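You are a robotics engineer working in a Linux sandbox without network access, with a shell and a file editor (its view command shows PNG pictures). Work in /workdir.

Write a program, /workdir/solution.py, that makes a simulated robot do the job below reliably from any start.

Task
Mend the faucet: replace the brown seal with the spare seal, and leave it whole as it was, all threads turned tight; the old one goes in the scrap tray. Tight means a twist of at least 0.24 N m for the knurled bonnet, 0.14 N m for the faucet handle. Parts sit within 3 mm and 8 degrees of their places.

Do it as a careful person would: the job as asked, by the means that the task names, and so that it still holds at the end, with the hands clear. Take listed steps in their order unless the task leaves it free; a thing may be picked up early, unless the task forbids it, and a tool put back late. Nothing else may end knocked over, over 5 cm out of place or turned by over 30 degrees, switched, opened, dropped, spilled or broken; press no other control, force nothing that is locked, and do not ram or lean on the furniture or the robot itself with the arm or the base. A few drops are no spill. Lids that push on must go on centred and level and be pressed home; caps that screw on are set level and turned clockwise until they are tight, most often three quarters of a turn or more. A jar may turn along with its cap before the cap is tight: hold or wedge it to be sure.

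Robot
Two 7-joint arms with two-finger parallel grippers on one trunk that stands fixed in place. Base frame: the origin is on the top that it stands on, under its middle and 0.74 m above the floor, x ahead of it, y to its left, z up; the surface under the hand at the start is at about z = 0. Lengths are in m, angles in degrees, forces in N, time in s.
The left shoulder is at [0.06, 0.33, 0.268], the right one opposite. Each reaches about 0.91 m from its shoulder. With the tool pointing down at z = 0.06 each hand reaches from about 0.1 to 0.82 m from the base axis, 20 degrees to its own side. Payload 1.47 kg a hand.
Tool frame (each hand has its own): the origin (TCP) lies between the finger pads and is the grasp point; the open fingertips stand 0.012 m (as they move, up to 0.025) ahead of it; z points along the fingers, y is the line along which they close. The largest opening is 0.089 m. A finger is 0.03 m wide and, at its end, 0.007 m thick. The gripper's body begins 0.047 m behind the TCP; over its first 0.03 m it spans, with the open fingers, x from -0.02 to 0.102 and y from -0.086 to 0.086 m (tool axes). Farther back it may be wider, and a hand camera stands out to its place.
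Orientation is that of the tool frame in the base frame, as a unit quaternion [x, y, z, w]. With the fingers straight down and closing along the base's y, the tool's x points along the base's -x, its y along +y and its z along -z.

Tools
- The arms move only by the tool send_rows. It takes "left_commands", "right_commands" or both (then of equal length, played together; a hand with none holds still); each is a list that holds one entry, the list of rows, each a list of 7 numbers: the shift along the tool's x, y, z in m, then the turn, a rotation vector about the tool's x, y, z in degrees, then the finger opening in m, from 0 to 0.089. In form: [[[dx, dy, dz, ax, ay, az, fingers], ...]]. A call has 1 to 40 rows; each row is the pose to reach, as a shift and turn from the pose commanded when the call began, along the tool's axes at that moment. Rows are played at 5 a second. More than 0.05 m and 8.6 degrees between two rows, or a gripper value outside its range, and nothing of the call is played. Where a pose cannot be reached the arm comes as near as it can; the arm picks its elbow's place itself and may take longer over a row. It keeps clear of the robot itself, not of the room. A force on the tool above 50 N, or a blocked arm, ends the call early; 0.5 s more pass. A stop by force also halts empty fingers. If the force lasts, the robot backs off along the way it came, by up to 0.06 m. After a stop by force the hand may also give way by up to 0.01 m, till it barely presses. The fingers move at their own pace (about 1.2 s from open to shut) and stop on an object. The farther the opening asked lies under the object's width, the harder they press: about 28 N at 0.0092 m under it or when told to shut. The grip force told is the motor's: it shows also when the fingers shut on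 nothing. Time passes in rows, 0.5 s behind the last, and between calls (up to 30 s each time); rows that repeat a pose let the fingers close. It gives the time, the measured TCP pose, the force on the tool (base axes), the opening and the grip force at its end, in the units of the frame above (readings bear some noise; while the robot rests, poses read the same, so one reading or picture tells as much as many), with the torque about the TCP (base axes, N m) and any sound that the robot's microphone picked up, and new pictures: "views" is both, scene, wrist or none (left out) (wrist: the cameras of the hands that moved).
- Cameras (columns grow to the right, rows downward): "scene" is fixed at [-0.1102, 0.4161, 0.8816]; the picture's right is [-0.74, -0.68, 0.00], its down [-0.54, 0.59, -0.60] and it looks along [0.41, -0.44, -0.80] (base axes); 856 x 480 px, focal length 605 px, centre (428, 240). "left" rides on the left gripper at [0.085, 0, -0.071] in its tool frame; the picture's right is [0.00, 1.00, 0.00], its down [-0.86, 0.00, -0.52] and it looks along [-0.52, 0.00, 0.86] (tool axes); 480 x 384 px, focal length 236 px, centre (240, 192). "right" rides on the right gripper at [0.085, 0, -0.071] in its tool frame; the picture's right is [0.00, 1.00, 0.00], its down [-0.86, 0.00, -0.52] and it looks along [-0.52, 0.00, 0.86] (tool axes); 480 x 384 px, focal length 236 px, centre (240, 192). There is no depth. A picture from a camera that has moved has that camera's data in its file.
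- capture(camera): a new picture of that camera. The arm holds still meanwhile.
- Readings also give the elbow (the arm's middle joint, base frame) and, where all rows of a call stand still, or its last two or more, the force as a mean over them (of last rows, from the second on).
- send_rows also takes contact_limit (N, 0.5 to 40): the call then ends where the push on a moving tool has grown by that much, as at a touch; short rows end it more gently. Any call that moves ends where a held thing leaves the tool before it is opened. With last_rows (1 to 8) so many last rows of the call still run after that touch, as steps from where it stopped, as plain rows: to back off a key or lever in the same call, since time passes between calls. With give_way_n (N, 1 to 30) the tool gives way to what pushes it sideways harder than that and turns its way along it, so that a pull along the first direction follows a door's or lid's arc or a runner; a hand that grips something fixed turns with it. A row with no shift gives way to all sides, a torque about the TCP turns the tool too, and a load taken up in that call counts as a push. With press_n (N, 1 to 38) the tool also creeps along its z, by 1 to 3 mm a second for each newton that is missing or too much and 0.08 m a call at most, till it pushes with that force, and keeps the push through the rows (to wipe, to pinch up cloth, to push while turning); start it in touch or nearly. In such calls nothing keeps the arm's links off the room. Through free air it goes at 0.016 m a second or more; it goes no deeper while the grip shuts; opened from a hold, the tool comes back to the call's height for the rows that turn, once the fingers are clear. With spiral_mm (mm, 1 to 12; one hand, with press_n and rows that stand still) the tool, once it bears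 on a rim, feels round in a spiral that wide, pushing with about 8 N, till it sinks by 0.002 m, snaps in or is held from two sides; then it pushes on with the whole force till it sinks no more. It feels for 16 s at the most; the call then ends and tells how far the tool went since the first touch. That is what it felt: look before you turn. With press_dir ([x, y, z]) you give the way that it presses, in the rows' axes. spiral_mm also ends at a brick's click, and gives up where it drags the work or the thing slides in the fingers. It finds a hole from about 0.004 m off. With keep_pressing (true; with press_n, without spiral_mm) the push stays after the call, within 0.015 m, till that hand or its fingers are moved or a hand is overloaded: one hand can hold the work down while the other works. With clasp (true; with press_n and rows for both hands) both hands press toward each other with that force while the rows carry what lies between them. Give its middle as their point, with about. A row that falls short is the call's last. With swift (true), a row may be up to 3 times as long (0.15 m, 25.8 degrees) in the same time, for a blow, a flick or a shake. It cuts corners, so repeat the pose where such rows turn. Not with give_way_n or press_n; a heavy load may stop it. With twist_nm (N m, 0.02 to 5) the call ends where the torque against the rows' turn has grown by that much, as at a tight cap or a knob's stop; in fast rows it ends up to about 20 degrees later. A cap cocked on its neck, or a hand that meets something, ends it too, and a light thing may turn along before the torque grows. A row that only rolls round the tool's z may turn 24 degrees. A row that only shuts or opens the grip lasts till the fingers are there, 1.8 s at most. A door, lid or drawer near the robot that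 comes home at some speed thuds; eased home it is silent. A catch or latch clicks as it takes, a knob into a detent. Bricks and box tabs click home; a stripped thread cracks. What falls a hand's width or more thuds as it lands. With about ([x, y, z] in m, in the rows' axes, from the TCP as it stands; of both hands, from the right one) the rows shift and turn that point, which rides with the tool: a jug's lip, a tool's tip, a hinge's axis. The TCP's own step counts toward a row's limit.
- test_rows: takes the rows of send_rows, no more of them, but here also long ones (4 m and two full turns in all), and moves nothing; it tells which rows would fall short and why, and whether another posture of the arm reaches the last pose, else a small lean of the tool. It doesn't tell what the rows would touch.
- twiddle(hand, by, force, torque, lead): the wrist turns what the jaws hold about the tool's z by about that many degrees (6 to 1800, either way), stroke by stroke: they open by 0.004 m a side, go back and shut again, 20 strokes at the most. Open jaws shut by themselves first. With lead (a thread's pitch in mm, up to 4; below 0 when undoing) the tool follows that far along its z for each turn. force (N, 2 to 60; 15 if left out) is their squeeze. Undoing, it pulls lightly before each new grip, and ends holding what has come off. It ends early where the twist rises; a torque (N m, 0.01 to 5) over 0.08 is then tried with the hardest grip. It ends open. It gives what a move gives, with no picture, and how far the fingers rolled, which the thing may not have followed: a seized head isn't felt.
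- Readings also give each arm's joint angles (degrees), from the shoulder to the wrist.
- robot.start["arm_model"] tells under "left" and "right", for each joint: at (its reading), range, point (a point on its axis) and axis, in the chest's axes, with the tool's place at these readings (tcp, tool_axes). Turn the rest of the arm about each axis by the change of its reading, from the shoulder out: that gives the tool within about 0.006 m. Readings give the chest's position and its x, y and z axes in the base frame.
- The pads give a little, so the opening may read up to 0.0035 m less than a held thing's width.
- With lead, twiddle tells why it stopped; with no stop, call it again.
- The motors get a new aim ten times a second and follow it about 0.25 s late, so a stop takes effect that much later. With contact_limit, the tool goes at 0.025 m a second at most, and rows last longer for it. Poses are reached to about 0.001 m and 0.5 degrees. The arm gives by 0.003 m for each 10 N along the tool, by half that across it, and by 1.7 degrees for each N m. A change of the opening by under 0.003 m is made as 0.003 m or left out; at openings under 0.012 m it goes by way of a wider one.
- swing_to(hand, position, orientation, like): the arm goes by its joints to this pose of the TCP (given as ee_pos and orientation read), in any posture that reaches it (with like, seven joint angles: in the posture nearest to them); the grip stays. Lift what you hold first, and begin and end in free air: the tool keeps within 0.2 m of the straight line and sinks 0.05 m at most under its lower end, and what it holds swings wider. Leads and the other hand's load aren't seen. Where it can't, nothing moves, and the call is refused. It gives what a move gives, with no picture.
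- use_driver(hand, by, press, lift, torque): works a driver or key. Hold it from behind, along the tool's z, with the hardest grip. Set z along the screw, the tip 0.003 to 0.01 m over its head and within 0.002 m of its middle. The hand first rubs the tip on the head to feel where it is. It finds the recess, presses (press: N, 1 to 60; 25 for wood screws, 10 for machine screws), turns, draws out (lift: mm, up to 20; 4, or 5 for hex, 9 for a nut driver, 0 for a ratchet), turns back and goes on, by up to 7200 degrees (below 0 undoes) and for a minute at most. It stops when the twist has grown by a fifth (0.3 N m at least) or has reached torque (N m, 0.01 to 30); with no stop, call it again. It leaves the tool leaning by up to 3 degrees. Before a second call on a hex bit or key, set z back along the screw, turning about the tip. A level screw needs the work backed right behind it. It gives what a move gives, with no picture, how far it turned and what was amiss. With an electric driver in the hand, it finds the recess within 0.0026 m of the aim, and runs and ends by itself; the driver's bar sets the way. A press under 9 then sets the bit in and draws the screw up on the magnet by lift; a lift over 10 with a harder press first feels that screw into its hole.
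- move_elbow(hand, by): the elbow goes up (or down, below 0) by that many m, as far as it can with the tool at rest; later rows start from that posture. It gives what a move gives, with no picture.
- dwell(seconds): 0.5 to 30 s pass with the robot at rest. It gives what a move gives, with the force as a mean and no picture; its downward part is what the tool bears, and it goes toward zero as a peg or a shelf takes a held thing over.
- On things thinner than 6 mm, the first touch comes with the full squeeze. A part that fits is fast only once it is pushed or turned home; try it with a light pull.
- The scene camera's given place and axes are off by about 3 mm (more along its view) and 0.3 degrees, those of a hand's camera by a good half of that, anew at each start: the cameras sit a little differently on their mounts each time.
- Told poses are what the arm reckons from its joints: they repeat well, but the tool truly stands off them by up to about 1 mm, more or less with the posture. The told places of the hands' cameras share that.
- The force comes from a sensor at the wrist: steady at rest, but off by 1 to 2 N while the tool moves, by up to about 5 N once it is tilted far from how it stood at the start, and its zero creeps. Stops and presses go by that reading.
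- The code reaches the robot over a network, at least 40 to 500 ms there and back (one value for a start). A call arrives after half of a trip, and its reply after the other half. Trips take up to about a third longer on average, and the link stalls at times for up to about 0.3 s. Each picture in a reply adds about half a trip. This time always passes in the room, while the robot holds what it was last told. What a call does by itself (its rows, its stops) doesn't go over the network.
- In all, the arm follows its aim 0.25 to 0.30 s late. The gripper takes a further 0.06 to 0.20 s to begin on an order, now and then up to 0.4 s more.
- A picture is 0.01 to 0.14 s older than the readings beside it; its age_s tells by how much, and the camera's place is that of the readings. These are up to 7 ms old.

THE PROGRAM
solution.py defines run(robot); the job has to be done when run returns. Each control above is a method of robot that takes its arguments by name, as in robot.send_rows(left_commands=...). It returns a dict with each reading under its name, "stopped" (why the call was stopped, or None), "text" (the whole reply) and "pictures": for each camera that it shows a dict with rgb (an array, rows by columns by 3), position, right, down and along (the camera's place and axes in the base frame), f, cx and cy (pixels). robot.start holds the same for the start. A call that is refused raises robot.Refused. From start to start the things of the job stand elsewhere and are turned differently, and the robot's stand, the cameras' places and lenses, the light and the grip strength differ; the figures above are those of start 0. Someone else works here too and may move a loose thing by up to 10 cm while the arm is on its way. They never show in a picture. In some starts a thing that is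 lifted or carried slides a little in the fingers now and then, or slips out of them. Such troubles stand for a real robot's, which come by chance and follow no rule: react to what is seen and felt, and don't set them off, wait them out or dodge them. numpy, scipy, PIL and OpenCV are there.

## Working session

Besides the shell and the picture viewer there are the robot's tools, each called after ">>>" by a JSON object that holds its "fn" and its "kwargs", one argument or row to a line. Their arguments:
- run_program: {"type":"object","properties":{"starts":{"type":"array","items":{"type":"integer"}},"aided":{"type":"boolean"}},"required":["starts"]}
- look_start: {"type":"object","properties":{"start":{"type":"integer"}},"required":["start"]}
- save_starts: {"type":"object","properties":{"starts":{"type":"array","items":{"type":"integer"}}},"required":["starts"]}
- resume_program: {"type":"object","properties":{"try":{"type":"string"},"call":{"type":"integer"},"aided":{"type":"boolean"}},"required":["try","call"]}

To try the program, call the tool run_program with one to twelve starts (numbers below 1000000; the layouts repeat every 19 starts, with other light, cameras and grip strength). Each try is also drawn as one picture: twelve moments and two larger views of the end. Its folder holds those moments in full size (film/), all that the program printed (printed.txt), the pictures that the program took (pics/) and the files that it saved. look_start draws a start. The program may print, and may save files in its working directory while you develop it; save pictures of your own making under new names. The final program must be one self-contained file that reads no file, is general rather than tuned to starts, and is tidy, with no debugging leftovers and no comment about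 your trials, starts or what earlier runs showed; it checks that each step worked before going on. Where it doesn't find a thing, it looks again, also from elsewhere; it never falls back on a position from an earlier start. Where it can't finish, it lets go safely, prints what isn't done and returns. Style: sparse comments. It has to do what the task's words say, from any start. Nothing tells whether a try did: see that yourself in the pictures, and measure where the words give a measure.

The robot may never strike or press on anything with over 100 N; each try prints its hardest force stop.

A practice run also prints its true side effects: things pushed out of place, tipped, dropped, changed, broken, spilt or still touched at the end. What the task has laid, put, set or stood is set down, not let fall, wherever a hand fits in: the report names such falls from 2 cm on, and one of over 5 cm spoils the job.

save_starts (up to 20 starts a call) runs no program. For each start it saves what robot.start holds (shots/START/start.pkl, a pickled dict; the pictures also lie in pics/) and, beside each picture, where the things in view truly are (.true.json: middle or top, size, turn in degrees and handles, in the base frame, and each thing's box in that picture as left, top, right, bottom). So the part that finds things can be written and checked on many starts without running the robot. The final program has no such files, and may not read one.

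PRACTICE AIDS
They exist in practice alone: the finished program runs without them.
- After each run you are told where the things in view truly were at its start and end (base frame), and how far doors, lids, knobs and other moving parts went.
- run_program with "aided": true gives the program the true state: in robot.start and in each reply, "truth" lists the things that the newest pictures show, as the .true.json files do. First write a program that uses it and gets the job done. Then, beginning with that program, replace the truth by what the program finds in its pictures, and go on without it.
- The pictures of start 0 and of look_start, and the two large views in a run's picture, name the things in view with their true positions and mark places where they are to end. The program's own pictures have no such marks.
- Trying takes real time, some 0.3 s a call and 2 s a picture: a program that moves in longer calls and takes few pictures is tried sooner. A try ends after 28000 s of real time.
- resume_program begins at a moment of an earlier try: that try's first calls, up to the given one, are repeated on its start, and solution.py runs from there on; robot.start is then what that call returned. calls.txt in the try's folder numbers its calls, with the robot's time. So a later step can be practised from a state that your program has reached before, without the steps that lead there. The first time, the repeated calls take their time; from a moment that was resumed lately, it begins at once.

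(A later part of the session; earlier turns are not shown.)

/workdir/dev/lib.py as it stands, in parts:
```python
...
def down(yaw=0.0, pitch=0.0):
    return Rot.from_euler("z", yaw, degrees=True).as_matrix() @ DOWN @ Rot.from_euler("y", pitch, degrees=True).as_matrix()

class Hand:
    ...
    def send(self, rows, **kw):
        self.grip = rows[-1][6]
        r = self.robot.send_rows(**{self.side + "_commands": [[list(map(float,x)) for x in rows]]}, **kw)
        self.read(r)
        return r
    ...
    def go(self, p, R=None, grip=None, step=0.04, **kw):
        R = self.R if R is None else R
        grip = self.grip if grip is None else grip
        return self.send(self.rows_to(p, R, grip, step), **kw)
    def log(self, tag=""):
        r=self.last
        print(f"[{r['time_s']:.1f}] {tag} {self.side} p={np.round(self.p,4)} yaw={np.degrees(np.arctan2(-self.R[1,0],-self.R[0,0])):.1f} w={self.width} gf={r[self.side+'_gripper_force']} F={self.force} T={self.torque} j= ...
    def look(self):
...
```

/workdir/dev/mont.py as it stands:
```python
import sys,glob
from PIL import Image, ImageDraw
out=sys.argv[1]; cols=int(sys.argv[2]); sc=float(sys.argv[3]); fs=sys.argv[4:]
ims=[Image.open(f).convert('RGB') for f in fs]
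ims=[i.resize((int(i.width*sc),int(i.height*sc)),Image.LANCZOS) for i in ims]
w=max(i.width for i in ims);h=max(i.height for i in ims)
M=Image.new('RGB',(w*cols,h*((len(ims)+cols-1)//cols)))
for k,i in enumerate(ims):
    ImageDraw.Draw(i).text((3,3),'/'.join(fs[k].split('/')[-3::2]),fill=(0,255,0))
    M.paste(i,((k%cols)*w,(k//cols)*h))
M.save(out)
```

>>> {"fn": "resume_program", "kwargs": {
  "try": "006_start0",
  "call": 40,
  "aided": true
}}

```text
start 0: the program ran to its end; ended at 290 s after 14 calls; force stops 0; side effects: none; picture: runs/007_start0/film.png
truly, at the start (base frame, m): spare seal middle [0.264, 0.3, 0.015], turned -166.0 degrees; knurled bonnet middle [0.27, 0.045, 0.08], turned -90.0 degrees; faucet handle middle [0.27, 0.045, 0.14], turned -90.0 degrees; scrap top [0.29, -0.255, 0.004], turned -90.0 degrees; faucet leaflet middle [0.512, 0.123, 0.133], turned -77.0 degrees; scrap tray middle [0.29, -0.255, 0.01], turned -90.0 degrees
truly, at the end (base frame, m): white pressure ring middle [0.27, 0.045, 0.089], turned -90.0 degrees; faucet handle middle [0.291, 0.178, 0.045], turned 91.0 degrees; brown seal middle [0.27, 0.045, 0.081], turned -90.0 degrees; scrap top [0.29, -0.255, 0.004], turned -90.0 degrees; faucet leaflet middle [0.512, 0.123, 0.133], turned -77.0 degrees; scrap tray middle [0.29, -0.255, 0.01], turned -90.0 degrees
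34, 0.068]
     faucet handle [0.291, 0.178, 0.045] [0.031, 0.031, 0.07] 91.0 0 [0.01, 0.08]
time_s: 280.1 | left_ee_pos: [0.2905, 0.4023, 0.0462] | left_wrist_force: [0.4, 0.4, 0.3] | left_ft_torque: [-0.09, -0.02, 0.01] | left_width: 0.0343 | left_gripper_force: 28.2 | left_joint angles: [38.5, -48.2, -72.0, 169.3, -63.9, 52.3, -154.2] | left joints allow a turn about the tool's z of: [20.0, -360.0] | stopped in row 15 (left hand): the force on the tool changed by as much as was asked; the commanded pose now lies on the row's line, as far along as the tool got
     spare seal [0.264, 0.3, 0.015] [0.023, 0.023, 0.009] -166.0 0 [0.01, 0.019]
     knurled bonnet [0.291, 0.403, 0.027] [0.035, 0.035, 0.033] 81.0 0 [0.01, 0.043]
     faucet handle [0.291, 0.178, 0.045] [0.031, 0.031, 0.07] 91.0 0 [0.01, 0.08]
time_s: 282.8 | left_ee_pos: [0.2897, 0.4029, 0.1703] | left_wrist_force: [-0.2, 0.5, 0.2] | left_ft_torque: [-0.07, -0.03, 0.0] | left_width: 0.05 | left_gripper_force: 0.0 | left_joint angles: [34.1, -64.9, -45.8, 160.7, -41.3, 78.8, -159.8] | left joints allow a turn about the tool's z of: [40.0, -360.0]
     spare seal [0.264, 0.3, 0.015] [0.023, 0.023, 0.009] -166.0 0 [0.01, 0.019]
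     knurled bonnet [0.291, 0.403, 0.027] [0.035, 0.035, 0.033] 81.0 0 [0.01, 0.043]
     faucet handle [0.291, 0.178, 0.045] [0.031, 0.031, 0.07] 91.0 0 [0.01, 0.08]
time_s: 288.0 | left_ee_pos: [0.2698, 0.0437, 0.1203] | left_wrist_force: [0.1, 0.3, 0.2] | left_ft_torque: [-0.04, 0.02, 0.0] | left_width: 0.0547 | left_gripper_force: 0.0 | left_joint angles: [73.4, -13.0, -19.9, 149.4, -6.4, 43.0, -121.3] | left joints allow a turn about the tool's z of: [90.0, -310.0]
     white pressure ring [0.27, 0.045, 0.089] [0.023, 0.023, 0.008] -90.0 0 [0.085, 0.093]
     faucet handle [0.291, 0.178, 0.045] [0.031, 0.031, 0.07] 91.0 0 [0.01, 0.08]
     brown seal [0.27, 0.045, 0.081] [0.023, 0.023, 0.009] -90.0 0 [0.076, 0.085]
time_s: 290.1 | left_ee_pos: [0.2341, 0.0457, 0.1192] | left_wrist_force: [0.0, 0.3, 0.3] | left_ft_torque: [-0.03, 0.02, 0.0] | left_width: 0.0547 | left_gripper_force: 0.0 | left_joint angles: [67.9, -20.8, -1.5, 160.1, -32.9, 36.8, -87.7] | left joints allow a turn about the tool's z of: [100.0, -330.0]
     white pressure ring [0.27, 0.045, 0.089] [0.023, 0.023, 0.008] -90.0 0 [0.085, 0.093]
     faucet handle [0.291, 0.178, 0.045] [0.031, 0.031, 0.07] 91.0 0 [0.01, 0.08]
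     brown seal [0.27, 0.045, 0.081] [0.023, 0.023, 0.009] -90.0 0 [0.076, 0.085]
```

```bash
cd /workdir; grep -v "spare\|faucet handle" runs/007_start0/printed.txt | head -14 | sed 's/left_//g' | cut -c1-420; python3 dev/mont.py pics/a.png 3 1.1 $(ls runs/007_start0/pics/*left.png | tail -9) 
```

```text
time_s: 261.7 | ee_pos: [0.2697, 0.0456, 0.1073] | wrist_force: [-0.2, 0.3, -0.8] | ft_torque: [-0.04, -0.01, 0.0] | width: 0.0347 | gripper_force: 27.8 | joint angles: [-18.0, -31.9, 72.1, 147.9, 40.8, 51.0, 172.2] | fingers rolled: -220.0 | strokes: 2 | stopped: it has come off its thread and is still held
     knurled bonnet [0.27, 0.045, 0.089] [0.035, 0.035, 0.033] 60.0 1 [0.073, 0.106]
time_s: 265.4 | ee_pos: [0.2704, 0.0449, 0.168] | wrist_force: [0.0, 0.4, -1.3] | ft_torque: [-0.06, 0.0, -0.02] | width: 0.0347 | gripper_force: 28.5 | joint angles: [-17.1, -43.1, 63.8, 142.6, 42.2, 66.8, 168.9] | left joints allow a turn about the tool's z of: [360.0, -20.0]
     white pressure ring [0.27, 0.045, 0.089] [0.023, 0.023, 0.008] -90.0 0 [0.085, 0.093]
     knurled bonnet [0.271, 0.045, 0.15] [0.035, 0.035, 0.033] 60.0 1 [0.133, 0.167]
     brown seal [0.27, 0.045, 0.081] [0.023, 0.023, 0.009] -90.0 0 [0.076, 0.085]
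time_s: 266.3 | ee_pos: [0.2695, 0.0459, 0.1898] | wrist_force: [0.0, 0.2, -1.2] | ft_torque: [-0.01, 0.0, 0.0] | width: 0.0347 | gripper_force: 27.6 | joint angles: [-16.0, -44.3, 60.4, 140.7, 40.4, 70.7, 169.3] | left joints allow a turn about the tool's z of: [360.0, -20.0]
     white pressure ring [0.27, 0.045, 0.089] [0.023, 0.023, 0.008] -90.0 0 [0.085, 0.093]
     knurled bonnet [0.27, 0.046, 0.172] [0.035, 0.035, 0.033] 60.0 1 [0.155, 0.189]
     brown seal [0.27, 0.045, 0.081] [0.023, 0.023, 0.009] -90.0 0 [0.076, 0.085]
time_s: 272.8 | ee_pos: [0.2693, 0.0448, 0.1905] | wrist_force: [0.3, 0.5, -1.0] | ft_torque: [-0.07, 0.05, 0.0] | width: 0.0347 | gripper_force: 27.8 | joint angles: [69.5, -20.5, -14.9, 143.2, -6.3, 57.0, -121.0]
     white pressure ring [0.27, 0.045, 0.089] [0.023, 0.023, 0.008] -90.0 0 [0.085, 0.093]
     knurled bonnet [0.27, 0.045, 0.171] [0.035, 0.035, 0.033] 85.0 1 [0.154, 0.188]
     brown seal [0.27, 0.045, 0.081] [0.023, 0.023, 0.009] -90.0 0 [0.076, 0.085]
```

View /workdir/pics/a.png

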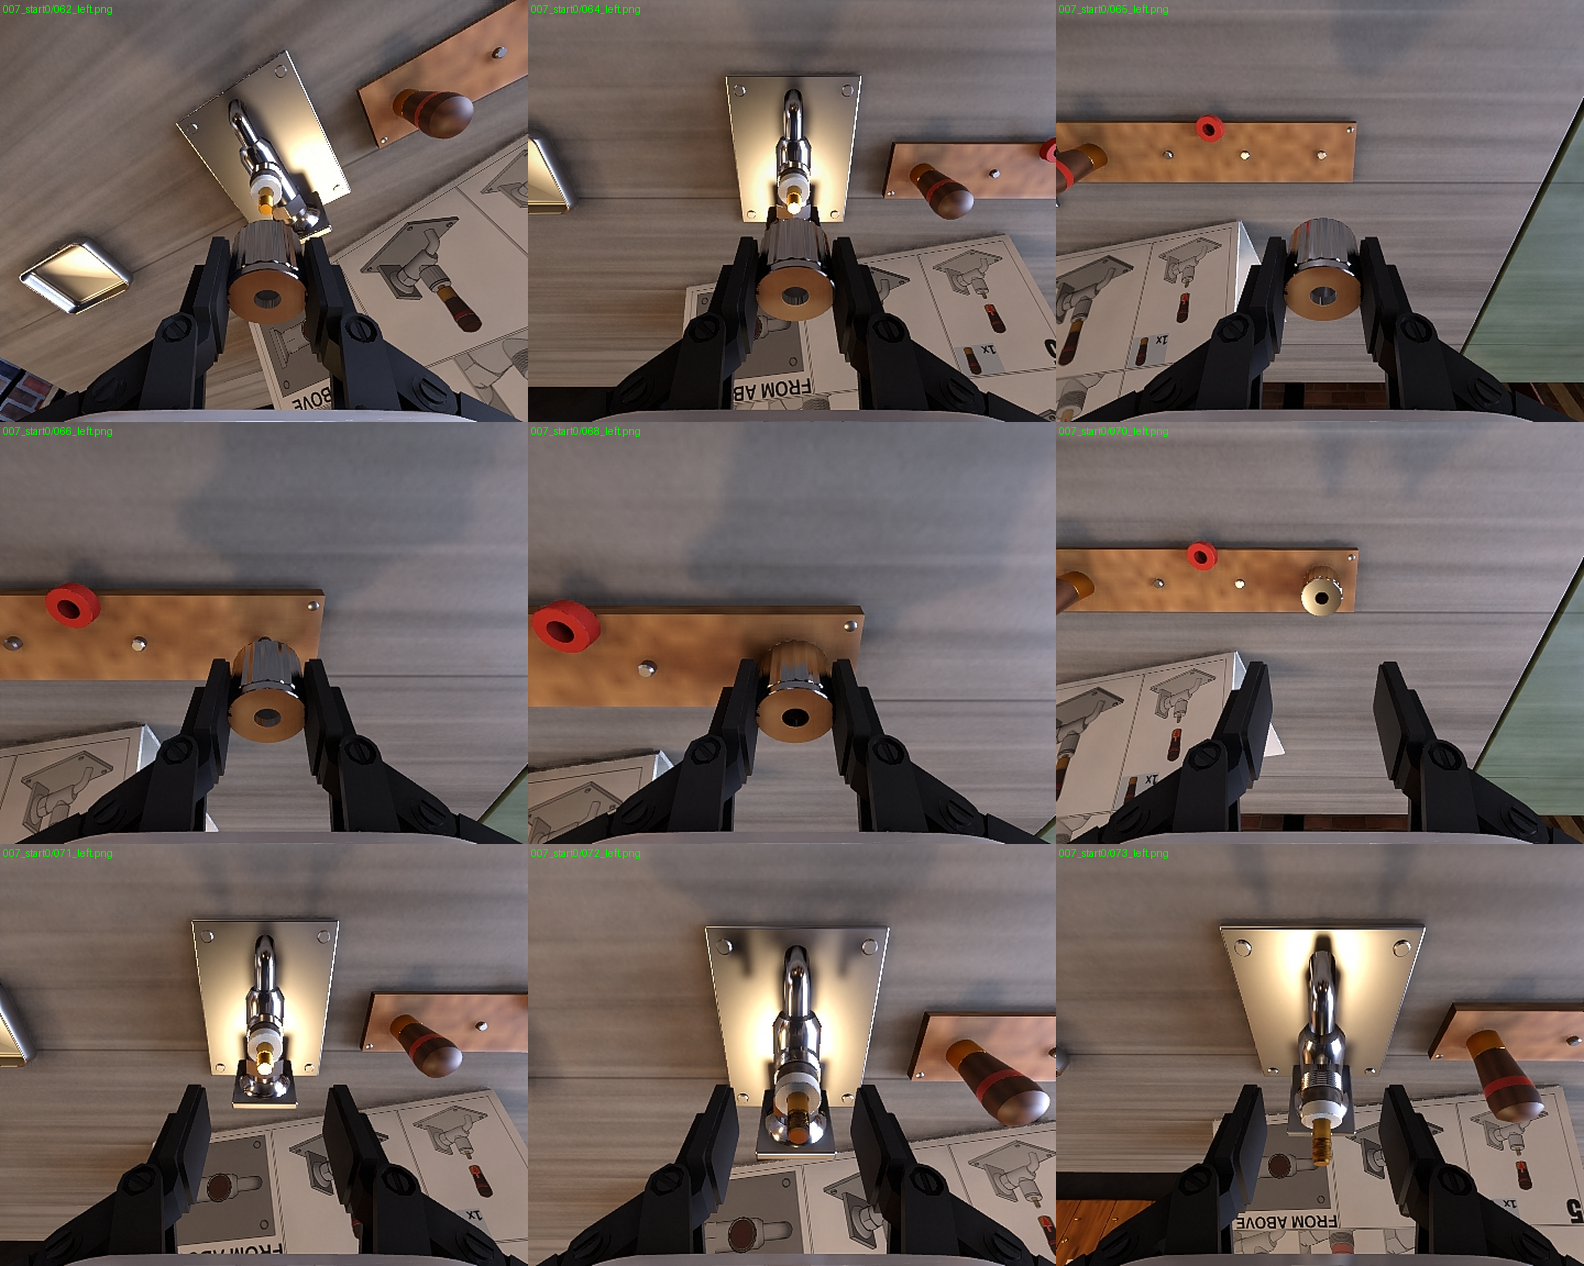

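```bash
cd /workdir; tail -3 runs/007_start0/calls.txt; cat dev/lib.py > solution.py; cat >> solution.py <<'E'

def tr(r,*names):
    for t in r.get("truth") or []:
        if any(n in t["name"] for n in names): print("      ",t["name"],t["centre"],t["yaw"],t["tilt"],t["foot_top_z"])
def fine(H,p,R):
    for k in range(5):
        H.go(p,R)
        e=H.p-p
        print("   err",np.round(e*1000,1), np.round(Rot.from_matrix(R.T@H.R).as_rotvec(degrees=True),2))
        if np.abs(e).max()<0.0004: break
def run(robot):
    L = Hand(robot, "left")
    L.go([0.27,0.045,0.16],down(),0.04); L.log()
    g=0.04
    for row in ([0,0,0],[0,0,0],[0,0,0],[0.0005,0,0],[0.0005,0,0],[0.0005,0,0],[0,0.0005,0],[0,0.0005,0],[0,0.0005,0],[0,0,0.002],[0,0,0.002],[0,0,0.002],[0,0,0.01],[0,0,-0.01],[0,0,0.01],[0,0,-0.01]):
        L.send([[*row,0,0,0,g]]); print(row,L.p,np.round(Rot.from_matrix(down().T@L.R).as_rotvec(degrees=True),2))
    for k in range(4):
        L.send([[0,0,0.01*(-1)**k,0,0,0,g]]*4); print("x4",L.p,np.round(Rot.from_matrix(down().T@L.R).as_rotvec(degrees=True),2))
    fine(L,np.array([0.27,0.045,0.112]),down())
    r=L.send([[0,0,0,0,0,0,0.019]]*2,views="wrist"); L.log("ring grip"); tr(r,"ring","seal")
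    for k in range(4):
        r=L.send([[0,0,-0.002*j,0,0,0,0.019] for j in range(1,6)],views="wrist"); L.log("up"); tr(r,"ring","brown")
    L.go([0.27,0.045,0.19]); L.go([0.29,0.3275,0.19]); fine(L,np.array([0.29,0.3275,0.055]),down())
    r=L.go([0.29,0.3275,0.03], step=0.002, contact_limit=3, views="wrist"); L.log("set");tr(r,"ring")
    L.send([[0,0,0,0,0,0,0.035]]); r=L.go([0.29,0.3275,0.19], views="wrist"); tr(r,"ring","spare")
    L.go([0.27,0.045,0.19]);L.go([0.27,0.045,0.13], views="wrist"); fine(L,np.array([0.27,0.045,0.103]),down())
    r=L.send([[0,0,0,0,0,0,0.019]]*2,views="wrist"); L.log("seal grip"); tr(r,"brown")
    for k in range(5):
        r=L.send([[0,0,-0.002*j,0,0,0,0.019] for j in range(1,6)],views="wrist"); L.log("up"); tr(r,"brown")
E
```

```text
52 286.1 s send_rows
53 288.0 s send_rows
54 290.1 s send_rows
```

>>> {"fn": "resume_program", "kwargs": {
  "try": "007_start0",
  "call": 53,
  "aided": true
}}

```text
start 0: the program ran to its end; ended at 352 s after 52 calls; force stops 0; side effects: none; picture: runs/008_start0/film.png
truly, at the start (base frame, m): spare seal middle [0.264, 0.3, 0.015], turned -166.0 degrees; knurled bonnet middle [0.27, 0.045, 0.08], turned -90.0 degrees; faucet handle middle [0.27, 0.045, 0.14], turned -90.0 degrees; scrap top [0.29, -0.255, 0.004], turned -90.0 degrees; faucet leaflet middle [0.512, 0.123, 0.133], turned -77.0 degrees; scrap tray middle [0.29, -0.255, 0.01], turned -90.0 degrees
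truly, at the end (base frame, m): knurled bonnet middle [0.291, 0.402, 0.027], turned 90.0 degrees; faucet handle middle [0.291, 0.178, 0.045], turned 91.0 degrees; brown seal middle [0.27, 0.045, 0.081], turned -91.0 degrees; scrap top [0.29, -0.255, 0.004], turned -90.0 degrees; faucet leaflet middle [0.512, 0.123, 0.133], turned -77.0 degrees; scrap tray middle [0.29, -0.255, 0.01], turned -90.0 degrees
47.2, -7.6, 49.4, -120.4] stop=None
       white pressure ring [0.27, 0.045, 0.129] -90.0 0 [0.125, 0.133]
       brown seal [0.27, 0.045, 0.081] -90.0 0 [0.076, 0.085]
   err [ 0.7  0.1 -0.3] [0.23 0.   0.  ]
   err [ 0.7 -0.1  0.5] [-0.46  0.    0.  ]
   err [-0.7  0.3 -0.5] [0.23 0.   0.  ]
   err [-0.1 -0.3  0.5] [0.23 0.11 0.  ]
   err [0.8 0.2 0.6] [-0.11 -0.34  0.  ]
[331.9] set left p=[0.2891 0.3277 0.0354] yaw=-0.0 w=0.0221 gf=15.5 F=[-0.1  0.3  0.7] T=[-0.04  0.01 -0.01] j=[47.0, -35.9, -63.2, 173.1, -56.0, 39.7, -142.4] stop=stopped in row 12 (left hand): the force on the tool changed by as much as was asked; the commanded pose now lies on the row's line, as far along as the tool got
       white pressure ring [0.29, 0.328, 0.014] -73.0 0 [0.01, 0.018]
       spare seal [0.263, 0.299, 0.015] -167.0 0 [0.01, 0.019]
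       white pressure ring [0.29, 0.328, 0.014] -73.0 0 [0.01, 0.018]
   err [ 0.1  0.6 -0.3] [0.11 0.11 0.  ]
   err [ 0.4 -0.7  0.3] [-0.11 -0.34  0.11]
   err [0.  0.3 0.2] [0.23 0.   0.  ]
[343.3] seal grip left p=[0.27   0.045  0.1033] yaw=-0.0 w=0.0228 gf=8.9 F=[ 0.  -0.8  0.4] T=[-0.09  0.01  0.01] j=[73.7, -10.8, -20.6, 150.8, -5.7, 39.2, -122.2] stop=None
       brown seal [0.27, 0.045, 0.081] -90.0 0 [0.076, 0.085]
[345.2] up left p=[0.2699 0.045  0.1132] yaw=-0.0 w=0.0187 gf=0.1 F=[-0.1  0.5  0. ] T=[-0.07 -0.01  0.01] j=[73.4, -12.3, -20.2, 150.1, -6.1, 41.4, -121.8] stop=stopped in row 5 (left hand): the held thing left the tool; the commanded pose is now the measured one
       brown seal [0.27, 0.045, 0.081] -91.0 3 [0.076, 0.086]
[346.8] up left p=[0.2696 0.0449 0.1229] yaw=-0.0 w=0.0187 gf=0.1 F=[0.3 0.6 0.1] T=[-0.08  0.05  0.  ] j=[73.2, -13.7, -19.9, 149.5, -6.5, 43.4, -121.5] stop=None
       brown seal [0.27, 0.045, 0.081] -91.0 3 [0.076, 0.086]
[348.5] up left p=[0.2701 0.0449 0.1338] yaw=-0.0 w=0.0187 gf=0.0 F=[0.2 0.5 0. ] T=[-0.07  0.03 -0.01] j=[73.0, -15.1, -19.5, 148.7, -6.7, 45.6, -121.2] stop=None
       brown seal [0.27, 0.045, 0.081] -91.0 3 [0.076, 0.086]
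[350.1] up left p=[0.2698 0.0452 0.1429] yaw=-0.0 w=0.0187 gf=0.1 F=[ 0.1  0.5 -0.1] T=[-0.07  0.02 -0.01] j=[72.8, -16.3, -19.2, 148.0, -7.0, 47.5, -121.0] stop=None
       brown seal [0.27, 0.045, 0.081] -91.0 3 [0.076, 0.086]
[351.8] up left p=[0.2698 0.0454 0.1537] yaw=-0.0 w=0.0187 gf=0.0 F=[0.3 0.3 0.2] T=[-0.03  0.05  0.  ] j=[72.6, -17.7, -18.8, 147.2, -7.1, 49.6, -120.8] stop=None
       brown seal [0.27, 0.045, 0.081] -91.0 3 [0.076, 0.086]
```

```bash
cd /workdir; cut -c1-200 runs/008_start0/printed.txt | sed 's/j=\[[^]]*\]//'
```

```text
[289.2]  left p=[0.2702 0.0446 0.1595] yaw=0.0 w=0.0405 gf=0.1 F=[-0.3  0.3 -0.2] T=[-0.05 -0.02  0.  ]  stop=None
[0, 0, 0] [0.2701 0.0445 0.1595] [0.11 0.   0.  ]
[0, 0, 0] [0.2701 0.0446 0.1594] [0.11 0.   0.  ]
[0, 0, 0] [0.2701 0.0446 0.1594] [0.11 0.   0.  ]
[0.0005, 0, 0] [0.2701 0.0446 0.1595] [0.11 0.   0.  ]
[0.0005, 0, 0] [0.2691 0.0438 0.1597] [0.11 0.   0.  ]
[0.0005, 0, 0] [0.2685 0.0445 0.1596] [0.11 0.   0.  ]
[0, 0.0005, 0] [0.2686 0.0445 0.1596] [0.11 0.   0.  ]
[0, 0.0005, 0] [0.2686 0.0446 0.1596] [0.11 0.   0.  ]
[0, 0.0005, 0] [0.2685 0.0459 0.1596] [0.11 0.   0.  ]
[0, 0, 0.002] [0.2685 0.0462 0.1574] [0.11 0.   0.  ]
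[0, 0, 0.002] [0.2688 0.046  0.1557] [0.11 0.   0.  ]
[0, 0, 0.002] [0.2686 0.0463 0.1541] [0.11 0.   0.  ]
[0, 0, 0.01] [0.2683 0.0464 0.1437] [0.11 0.   0.  ]
[0, 0, -0.01] [0.2685 0.0461 0.1538] [ 0.11 -0.11  0.  ]
[0, 0, 0.01] [0.2682 0.0463 0.1435] [0.11 0.   0.  ]
[0, 0, -0.01] [0.2685 0.046  0.1541] [0.11 0.   0.  ]
x4 [0.2682 0.0461 0.1444] [0.11 0.   0.  ]
x4 [0.2682 0.0461 0.1541] [0.11 0.   0.  ]
x4 [0.2682 0.046  0.1437] [0.11 0.   0.  ]
x4 [0.2682 0.0458 0.1541] [0.11 0.   0.  ]
   err [-0.1  0.8 -0.4] [0. 0. 0.]
   err [ 0.7 -0.3 -0.1] [0.11 0.   0.  ]
   err [ 0.  -0.9 -0.2] [0.11 0.   0.  ]
   err [0.1 0.5 0.8] [-0.57 -0.11  0.  ]
   err [-0.6  0.1 -0.5] [0.11 0.   0.  ]
[314.5] ring grip left p=[0.2694 0.0451 0.1115] yaw=-0.0 w=0.0228 gf=18.4 F=[0.1 0.5 0.4] T=[-0.07  0.02  0.01]  stop=None
       white pressure ring [0.27, 0.045, 0.089] -90.0 0 [0.085, 0.093]
       brown seal [0.27, 0.045, 0.081] -90.0 0 [0.076, 0.085]
[316.1] up left p=[0.2697 0.0449 0.1217] yaw=0.0 w=0.0228 gf=18.3 F=[0.  0.7 0.1] T=[-0.1  0.   0. ]  stop=None
       white pressure ring [0.27, 0.045, 0.099] -90.0 0 [0.095, 0.103]
       brown seal [0.27, 0.045, 0.081] -90.0 0 [0.076, 0.085]
[317.8] up left p=[0.2696 0.045  0.132 ] yaw=-0.0 w=0.0228 gf=18.0 F=[0.3 0.5 0.1] T=[-0.07  0.05  0.  ]  stop=None
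       white pressure ring [0.27, 0.045, 0.11] -90.0 0 [0.106, 0.114]
       brown seal [0.27, 0.045, 0.081] -90.0 0 [0.076, 0.085]
[319.4] up left p=[0.2696 0.0452 0.1419] yaw=-0.0 w=0.0228 gf=17.6 F=[ 0.4  0.4 -0.4] T=[-0.05  0.06  0.  ]  stop=None
       white pressure ring [0.27, 0.045, 0.119] -90.0 0 [0.115, 0.123]
       brown seal [0.27, 0.045, 0.081] -90.0 0 [0.076, 0.085]
[321.1] up left p=[0.2695 0.0453 0.1518] yaw=-0.0 w=0.0228 gf=18.1 F=[0.2 0.5 0.1] T=[-0.07  0.02 -0.01]  stop=None
       white pressure ring [0.27, 0.045, 0.129] -90.0 0 [0.125, 0.133]
       brown seal [0.27, 0.045, 0.081] -90.0 0 [0.076, 0.085]
   err [ 0.7  0.1 -0.3] [0.23 0.   0.  ]
   err [ 0.7 -0.1  0.5] [-0.46  0.    0.  ]
   err [-0.7  0.3 -0.5] [0.23 0.   0.  ]
   err [-0.1 -0.3  0.5] [0.23 0.11 0.  ]
   err [0.8 0.2 0.6] [-0.11 -0.34  0.  ]
[331.9] set left p=[0.2891 0.3277 0.0354] yaw=-0.0 w=0.0221 gf=15.5 F=[-0.1  0.3  0.7] T=[-0.04  0.01 -0.01]  stop=stopped in row 12 (left hand): the 
       white pressure ring [0.29, 0.328, 0.014] -73.0 0 [0.01, 0.018]
       spare seal [0.263, 0.299, 0.015] -167.0 0 [0.01, 0.019]
       white pressure ring [0.29, 0.328, 0.014] -73.0 0 [0.01, 0.018]
   err [ 0.1  0.6 -0.3] [0.11 0.11 0.  ]
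   err [ 0.4 -0.7  0.3] [-0.11 -0.34  0.11]
   err [0.  0.3 0.2] [0.23 0.   0.  ]
[343.3] seal grip left p=[0.27   0.045  0.1033] yaw=-0.0 w=0.0228 gf=8.9 F=[ 0.  -0.8  0.4] T=[-0.09  0.01  0.01]  stop=None
       brown seal [0.27, 0.045, 0.081] -90.0 0 [0.076, 0.085]
[345.2] up left p=[0.2699 0.045  0.1132] yaw=-0.0 w=0.0187 gf=0.1 F=[-0.1  0.5  0. ] T=[-0.07 -0.01  0.01]  stop=stopped in row 5 (left hand): the held
       brown seal [0.27, 0.045, 0.081] -91.0 3 [0.076, 0.086]
[346.8] up left p=[0.2696 0.0449 0.1229] yaw=-0.0 w=0.0187 gf=0.1 F=[0.3 0.6 0.1] T=[-0.08  0.05  0.  ]  stop=None
       brown seal [0.27, 0.045, 0.081] -91.0 3 [0.076, 0.086]
[348.5] up left p=[0.2701 0.0449 0.1338] yaw=-0.0 w=0.0187 gf=0.0 F=[0.2 0.5 0. ] T=[-0.07  0.03 -0.01]  stop=None
       brown seal [0.27, 0.045, 0.081] -91.0 3 [0.076, 0.086]
[350.1] up left p=[0.2698 0.0452 0.1429] yaw=-0.0 w=0.0187 gf=0.1 F=[ 0.1  0.5 -0.1] T=[-0.07  0.02 -0.01]  stop=None
       brown seal [0.27, 0.045, 0.081] -91.0 3 [0.076, 0.086]
[351.8] up left p=[0.2698 0.0454 0.1537] yaw=-0.0 w=0.0187 gf=0.0 F=[0.3 0.3 0.2] T=[-0.03  0.05  0.  ]  stop=None
       brown seal [0.27, 0.045, 0.081] -91.0 3 [0.076, 0.086]
```

```bash
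cd /workdir; cat > dev/crop.py <<'E'
import sys
from PIL import Image, ImageDraw
out=sys.argv[1]; cols=int(sys.argv[2]); sc=float(sys.argv[3]); box=tuple(map(int,sys.argv[4].split(','))); fs=sys.argv[5:]
ims=[Image.open(f).convert('RGB').crop(box) for f in fs]
ims=[i.resize((int(i.width*sc),int(i.height*sc)),Image.LANCZOS) for i in ims]
w,h=ims[0].size
M=Image.new('RGB',(w*cols,h*((len(ims)+cols-1)//cols)))
for k,i in enumerate(ims):
    ImageDraw.Draw(i).text((3,3),'/'.join(fs[k].split('/')[-3::2]),fill=(0,255,0))
    M.paste(i,((k%cols)*w,(k//cols)*h))
M.save(out)
E
python3 dev/crop.py pics/a.png 5 2.4 180,160,300,320 $(ls runs/008_start0/pics/*left.png | tail -14 | head -10); tail -12 runs/008_start0/calls.txt
```

```text
94 334.4 s send_rows
95 337.5 s send_rows
96 339.3 s send_rows
97 340.2 s send_rows
98 341.1 s send_rows
99 341.9 s send_rows
100 343.3 s send_rows
101 345.2 s send_rows
102 346.8 s send_rows
103 348.5 s send_rows
104 350.1 s send_rows
105 351.8 s send_rows
```

View /workdir/pics/a.png

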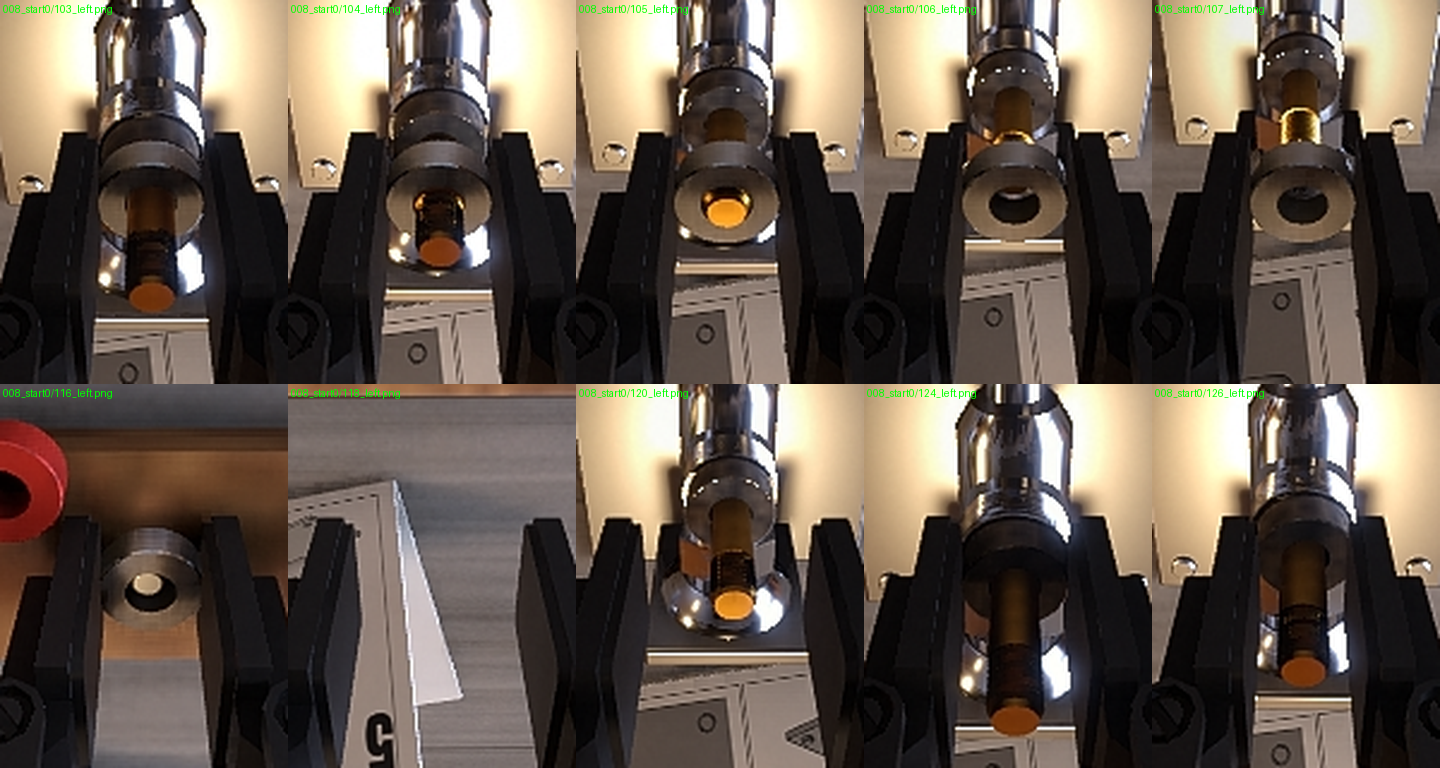

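```bash
cd /workdir; cat >> dev/lib.py <<'E'

def tr(r,*names):
    for t in r.get("truth") or []:
        if any(n in t["name"] for n in names): print("      ",t["name"],t["centre"],t["yaw"],t["tilt"],t["foot_top_z"])
E
sed -i "s/ j={self.joints} stop={r\['stopped'\]}/ stop={(r['stopped'] or '')[:70]}/" dev/lib.py
cat dev/lib.py > solution.py; cat >> solution.py <<'E'

def run(robot):
    L = Hand(robot, "left")
    g=0.013
    r=L.send([[0,0,0,0,0,0,g]]*4); L.log("seal grip"); tr(r,"brown")
    for k in range(8):
        r=L.send([[0,0,-0.001,0,0,0,g]]*2); L.log("up"); tr(r,"brown")
    for k in range(3):
        r=L.send([[0,0,-0.003*j,0,0,0,g] for j in range(1,6)],views="wrist"); L.log("up"); tr(r,"brown")
    r=L.go([0.27,0.045,0.19]); L.log()
    for k in range(3):
        r=L.go([0.27,-0.03,0.19]); L.log(); tr(r,"brown")
        r=L.go([0.27,0.045,0.19],views="wrist"); L.log(); tr(r,"brown")
    r=L.go([0.29,-0.255,0.19],views="wrist"); L.log(); tr(r,"brown"); print(r["text"])
E
```

```text
(no output)
```

>>> {"fn": "resume_program", "kwargs": {
  "try": "008_start0",
  "call": 99,
  "aided": true
}}

```text
start 0: the program ran to its end; ended at 371 s after 20 calls; force stops 0; side effects: none; picture: runs/009_start0/film.png
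truly, at the start (base frame, m): spare seal middle [0.264, 0.3, 0.015], turned -166.0 degrees; knurled bonnet middle [0.27, 0.045, 0.08], turned -90.0 degrees; faucet handle middle [0.27, 0.045, 0.14], turned -90.0 degrees; scrap top [0.29, -0.255, 0.004], turned -90.0 degrees; faucet leaflet middle [0.512, 0.123, 0.133], turned -77.0 degrees; scrap tray middle [0.29, -0.255, 0.01], turned -90.0 degrees
truly, at the end (base frame, m): spare seal middle [0.264, 0.3, 0.015], turned -167.0 degrees; white pressure ring middle [0.29, 0.328, 0.014], turned -90.0 degrees; knurled bonnet middle [0.291, 0.402, 0.027], turned 90.0 degrees; faucet handle middle [0.291, 0.178, 0.045], turned 91.0 degrees; scrap top [0.29, -0.255, 0.004], turned -90.0 degrees; scrap tray middle [0.29, -0.255, 0.01], turned -90.0 degrees; faucet leaflet middle [0.512, 0.123, 0.133], turned -77.0 degrees
03  0.  ] stop=
       brown seal [0.27, 0.045, 0.084] -92.0 4 [0.078, 0.089]
[357.2] up left p=[0.2697 0.0458 0.1541] yaw=-0.1 w=0.0133 gf=0.0 F=[ 0.3  0.3 -0.2] T=[-0.03  0.06  0.  ] stop=
       brown seal [0.27, 0.045, 0.084] -92.0 4 [0.078, 0.089]
[358.2]  left p=[0.2696 0.0454 0.1902] yaw=-0.0 w=0.0133 gf=0.0 F=[-0.2  0.2  0.5] T=[-0.02 -0.01  0.  ] stop=
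[360.0]  left p=[ 0.2712 -0.0304  0.1905] yaw=-0.0 w=0.0133 gf=0.1 F=[0.1 0.7 0.1] T=[-0.09  0.01  0.  ] stop=
       brown seal [0.27, 0.045, 0.084] -92.0 4 [0.078, 0.089]
[361.9]  left p=[0.2692 0.0439 0.1904] yaw=-0.1 w=0.0133 gf=0.1 F=[0.3 0.5 0.3] T=[-0.07  0.03  0.  ] stop=
       brown seal [0.27, 0.045, 0.084] -92.0 4 [0.078, 0.089]
[363.7]  left p=[ 0.2701 -0.0282  0.1893] yaw=-0.1 w=0.0133 gf=0.1 F=[0.  0.3 0.3] T=[-0.04  0.   -0.01] stop=
       brown seal [0.27, 0.045, 0.084] -92.0 4 [0.078, 0.089]
[365.6]  left p=[0.2704 0.044  0.1901] yaw=-0.1 w=0.0133 gf=0.0 F=[0.4 0.2 0.2] T=[-0.02  0.05  0.  ] stop=
       brown seal [0.27, 0.045, 0.084] -92.0 4 [0.078, 0.089]
[367.4]  left p=[ 0.2696 -0.0291  0.1903] yaw=-0.0 w=0.0133 gf=0.0 F=[0.2 0.3 0.3] T=[-0.04  0.02 -0.01] stop=
       brown seal [0.27, 0.045, 0.084] -92.0 4 [0.078, 0.089]
[368.6]  left p=[0.2706 0.0451 0.1895] yaw=-0.1 w=0.0133 gf=0.1 F=[0.2 0.3 0.1] T=[-0.03  0.03  0.  ] stop=
       brown seal [0.27, 0.045, 0.084] -92.0 4 [0.078, 0.089]
[370.9]  left p=[ 0.2875 -0.2237  0.1892] yaw=0.0 w=0.0133 gf=0.1 F=[ 0.2  0.6 -0.3] T=[-0.08  0.02 -0.01] stop=
       brown seal [0.27, 0.045, 0.084] -92.0 4 [0.078, 0.089]
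time_s: 370.9
left_ee_pos: [0.2875, -0.2237, 0.1892]
left_orientation: [0.0, 1.0, 0.001, -0.002]
left_wrist_force: [0.2, 0.6, -0.3]
left_ft_torque: [-0.08, 0.02, -0.01]
left_width: 0.0133
left_gripper_force: 0.1
left_joint angles: [77.2, 27.3, -12.2, 87.4, 6.2, 66.2, -116.2]
left_elbow: [0.111, 0.157, 0.5049]
left hand out of reach, approached as far as the arm can: row 8 (row 8: the arm would meet the other arm; short by 0.032 m and 0.0 degrees)
right_ee_pos: [0.2993, -0.3498, 0.3701]
right_orientation: [0.0, 1.0, 0.0, 0.0]
right_wrist_force: [-0.2, -0.4, 0.0]
right_ft_torque: [0.06, -0.04, -0.01]
right_width: 0.0887
right_gripper_force: 0.0
right_joint angles: [40.8, -52.5, -23.7, 129.4, -18.9, 100.2, -157.6]
right_elbow: [-0.08, -0.4791, 0.4839]
left joints allow a turn about the tool's z of: [60.0, -320.0]
chest position: [0.0001, -0.0, 0.2678]
chest axes: [[1.0, -0.0001, 0.0], [0.0001, 1.0, 0.0], [0.0, 0.0, 1.0]]
```

```bash
cd /workdir; head -24 runs/009_start0/printed.txt; python3 dev/crop.py pics/a.png 4 3 180,130,300,290 $(ls runs/009_start0/pics/*left.png | tail -7 | head -4)
```

```text
[344.1] seal grip left p=[0.2701 0.0451 0.1035] yaw=-0.1 w=0.0228 gf=24.6 F=[ 0.1 -0.5  0.4] T=[-0.08  0.01  0.  ] stop=
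       brown seal [0.27, 0.045, 0.081] -90.0 0 [0.076, 0.085]
[345.2] up left p=[0.2701 0.0451 0.1035] yaw=-0.1 w=0.0228 gf=24.5 F=[ 2.5 -3.   0.1] T=[-0.11 -0.02 -0.01] stop=
       brown seal [0.27, 0.045, 0.081] -90.0 0 [0.076, 0.085]
[346.4] up left p=[0.2701 0.0452 0.1036] yaw=0.0 w=0.0228 gf=24.2 F=[ 2.8 -3.9 -2.2] T=[-0.18 -0.07  0.  ] stop=
       brown seal [0.27, 0.045, 0.081] -90.0 0 [0.076, 0.085]
[347.4] up left p=[0.2699 0.0455 0.1038] yaw=-0.0 w=0.0228 gf=24.8 F=[ 3.1 -4.2 -3.7] T=[-0.14 -0.07  0.  ] stop=
       brown seal [0.27, 0.045, 0.081] -90.0 0 [0.076, 0.085]
[348.4] up left p=[0.2699 0.0455 0.1039] yaw=-0.1 w=0.0228 gf=25.1 F=[ 2.7 -4.2 -5.9] T=[-0.17 -0.06  0.  ] stop=
       brown seal [0.27, 0.045, 0.081] -90.0 0 [0.076, 0.085]
[349.4] up left p=[0.2699 0.0456 0.1039] yaw=-0.1 w=0.0228 gf=24.8 F=[ 3.5 -5.4 -8.5] T=[-0.23 -0.07  0.  ] stop=
       brown seal [0.27, 0.045, 0.081] -90.0 0 [0.076, 0.085]
[350.4] up left p=[0.2699 0.0456 0.104 ] yaw=-0.1 w=0.0228 gf=25.0 F=[  4.1  -6.7 -10.7] T=[-0.2  -0.09  0.01] stop=
       brown seal [0.27, 0.045, 0.081] -90.0 0 [0.076, 0.086]
[351.5] up left p=[0.2698 0.0456 0.1042] yaw=-0.1 w=0.0228 gf=24.4 F=[  4.2  -6.8 -11. ] T=[-0.2  -0.08  0.  ] stop=
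       brown seal [0.27, 0.045, 0.081] -90.0 0 [0.077, 0.086]
[352.5] up left p=[0.2697 0.0455 0.1044] yaw=-0.1 w=0.0228 gf=24.7 F=[  4.9  -7.7 -13.1] T=[-0.22 -0.08  0.  ] stop=
       brown seal [0.27, 0.045, 0.081] -90.0 0 [0.077, 0.086]
[353.9] up left p=[0.2695 0.0453 0.1243] yaw=-0.1 w=0.0133 gf=0.0 F=[0.3 0.4 0.2] T=[-0.06  0.05 -0.01] stop=stopped in row 5 (left hand): the held thing left the tool; the comman
       brown seal [0.27, 0.045, 0.084] -92.0 4 [0.078, 0.089]
[355.5] up left p=[0.2696 0.0456 0.1396] yaw=-0.1 w=0.0133 gf=0.0 F=[0.2 0.5 0.1] T=[-0.08  0.03  0.  ] stop=
       brown seal [0.27, 0.045, 0.084] -92.0 4 [0.078, 0.089]
[357.2] up left p=[0.2697 0.0458 0.1541] yaw=-0.1 w=0.0133 gf=0.0 F=[ 0.3  0.3 -0.2] T=[-0.03  0.06  0.  ] stop=
       brown seal [0.27, 0.045, 0.084] -92.0 4 [0.078, 0.089]
```

View /workdir/pics/a.png

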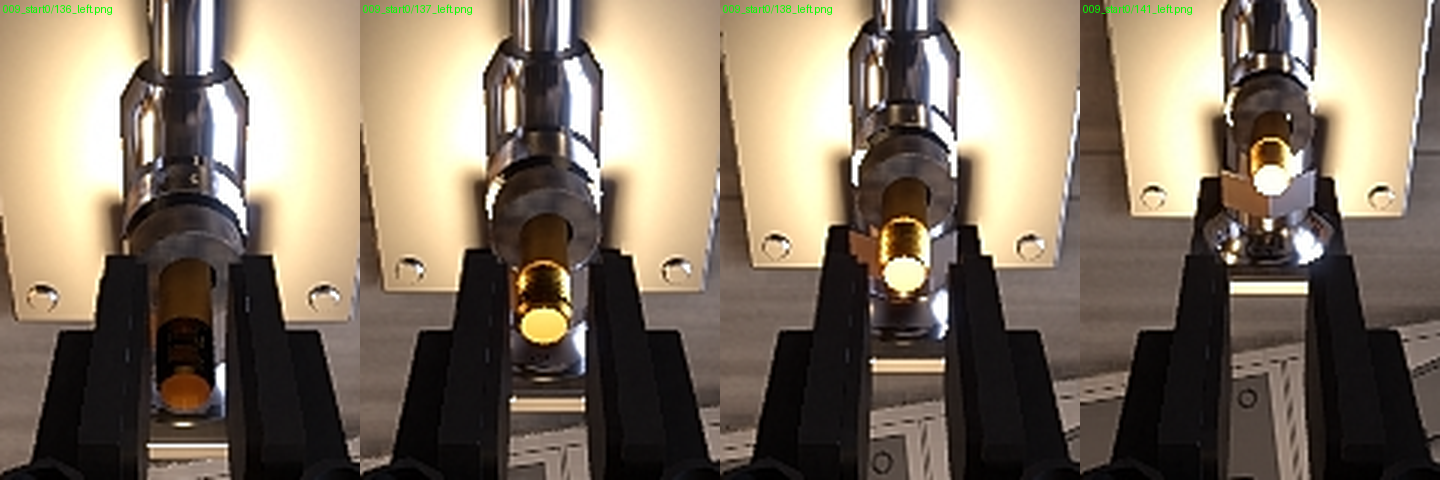

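```bash
cd /workdir; cat dev/lib.py > solution.py; cat >> solution.py <<'E'

def run(robot):
    L = Hand(robot, "left")
    r=L.send([[0,0,0.0015,0,0,0,0.035]]*2); L.log("deeper")
    g=0.0
    r=L.send([[0,0,0,0,0,0,g]]*4); L.log("seal grip"); tr(r,"brown")
    for k in range(22):
        r=L.send([[0,0,-0.001,0,0,0,g]]*2); L.log("up"); tr(r,"brown")
E
```

```text
(no output)
```

>>> {"fn": "resume_program", "kwargs": {
  "try": "008_start0",
  "call": 99,
  "aided": true
}}

```text
start 0: the program ran to its end; ended at 368 s after 24 calls; force stops 0; side effects: bt worn is still touched; picture: runs/010_start0/film.png
truly, at the start (base frame, m): spare seal middle [0.264, 0.3, 0.015], turned -166.0 degrees; knurled bonnet middle [0.27, 0.045, 0.08], turned -90.0 degrees; faucet handle middle [0.27, 0.045, 0.14], turned -90.0 degrees; scrap top [0.29, -0.255, 0.004], turned -90.0 degrees; faucet leaflet middle [0.512, 0.123, 0.133], turned -77.0 degrees; scrap tray middle [0.29, -0.255, 0.01], turned -90.0 degrees
truly, at the end (base frame, m): knurled bonnet middle [0.291, 0.402, 0.027], turned 90.0 degrees; faucet handle middle [0.291, 0.178, 0.045], turned 91.0 degrees; brown seal middle [0.27, 0.045, 0.092], turned -92.0 degrees; scrap top [0.29, -0.255, 0.004], turned -90.0 degrees; faucet leaflet middle [0.512, 0.123, 0.133], turned -77.0 degrees; scrap tray middle [0.29, -0.255, 0.01], turned -90.0 degrees
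4.2] up left p=[0.2696 0.0455 0.1038] yaw=-0.1 w=0.0228 gf=27.8 F=[  5.   -8.2 -14. ] T=[-0.2  -0.07  0.  ] stop=
       brown seal [0.27, 0.045, 0.082] -90.0 0 [0.078, 0.087]
[355.2] up left p=[0.2695 0.0455 0.1051] yaw=-0.1 w=0.0228 gf=28.3 F=[  5.   -8.3 -17.8] T=[-0.18 -0.09  0.  ] stop=
       brown seal [0.27, 0.045, 0.083] -90.0 0 [0.078, 0.088]
[356.4] up left p=[0.2696 0.0457 0.1057] yaw=-0.1 w=0.0228 gf=27.9 F=[  5.5  -8.  -18.5] T=[-0.26 -0.09 -0.01] stop=
       brown seal [0.27, 0.045, 0.084] -90.0 0 [0.079, 0.088]
[357.4] up left p=[0.2698 0.0457 0.1063] yaw=-0.1 w=0.0228 gf=27.6 F=[  5.8  -8.4 -18.4] T=[-0.22 -0.08  0.  ] stop=
       brown seal [0.27, 0.045, 0.084] -90.0 1 [0.08, 0.089]
[358.4] up left p=[0.2695 0.0455 0.108 ] yaw=-0.1 w=0.0228 gf=27.9 F=[  5.5  -9.  -18.6] T=[-0.2  -0.11  0.  ] stop=
       brown seal [0.27, 0.045, 0.085] -90.0 1 [0.081, 0.09]
[359.4] up left p=[0.2695 0.0455 0.1085] yaw=-0.1 w=0.0228 gf=28.2 F=[  6.1  -9.2 -18.9] T=[-0.19 -0.07  0.  ] stop=
       brown seal [0.27, 0.045, 0.086] -90.0 1 [0.081, 0.091]
[360.5] up left p=[0.2694 0.0456 0.1098] yaw=-0.1 w=0.0228 gf=28.0 F=[  5.5  -9.3 -19.1] T=[-0.21 -0.12 -0.01] stop=
       brown seal [0.27, 0.045, 0.087] -91.0 2 [0.082, 0.092]
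[361.5] up left p=[0.2693 0.0456 0.1102] yaw=-0.1 w=0.0228 gf=27.9 F=[  6.2  -9.1 -18.8] T=[-0.21 -0.06 -0.01] stop=
       brown seal [0.27, 0.045, 0.087] -91.0 2 [0.082, 0.092]
[362.5] up left p=[0.2692 0.0455 0.111 ] yaw=-0.1 w=0.0228 gf=27.8 F=[  5.7  -9.5 -19.7] T=[-0.19 -0.09  0.  ] stop=
       brown seal [0.27, 0.045, 0.087] -91.0 2 [0.082, 0.093]
[363.5] up left p=[0.269  0.0456 0.1127] yaw=-0.1 w=0.0228 gf=28.0 F=[  5.   -8.6 -18.1] T=[-0.2  -0.11 -0.01] stop=
       brown seal [0.27, 0.045, 0.088] -91.0 3 [0.083, 0.093]
[364.6] up left p=[0.2691 0.0458 0.1134] yaw=-0.1 w=0.0228 gf=27.7 F=[  3.8  -6.2 -16. ] T=[-0.15 -0.02  0.  ] stop=
       brown seal [0.27, 0.045, 0.089] -91.0 3 [0.084, 0.094]
[365.6] up left p=[0.2689 0.0456 0.1145] yaw=-0.1 w=0.0228 gf=27.9 F=[  3.8  -6.2 -16.4] T=[-0.21 -0.05 -0.01] stop=
       brown seal [0.27, 0.045, 0.09] -91.0 2 [0.085, 0.095]
[366.6] up left p=[0.269  0.0455 0.1154] yaw=-0.1 w=0.0228 gf=27.3 F=[  3.8  -6.5 -16.6] T=[-0.19 -0.04  0.  ] stop=
       brown seal [0.27, 0.045, 0.091] -91.0 2 [0.086, 0.096]
[367.6] up left p=[0.2691 0.0457 0.1166] yaw=-0.1 w=0.0228 gf=28.2 F=[  3.7  -6.5 -16.7] T=[-0.19 -0.07  0.  ] stop=
       brown seal [0.27, 0.045, 0.092] -92.0 2 [0.087, 0.097]
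```

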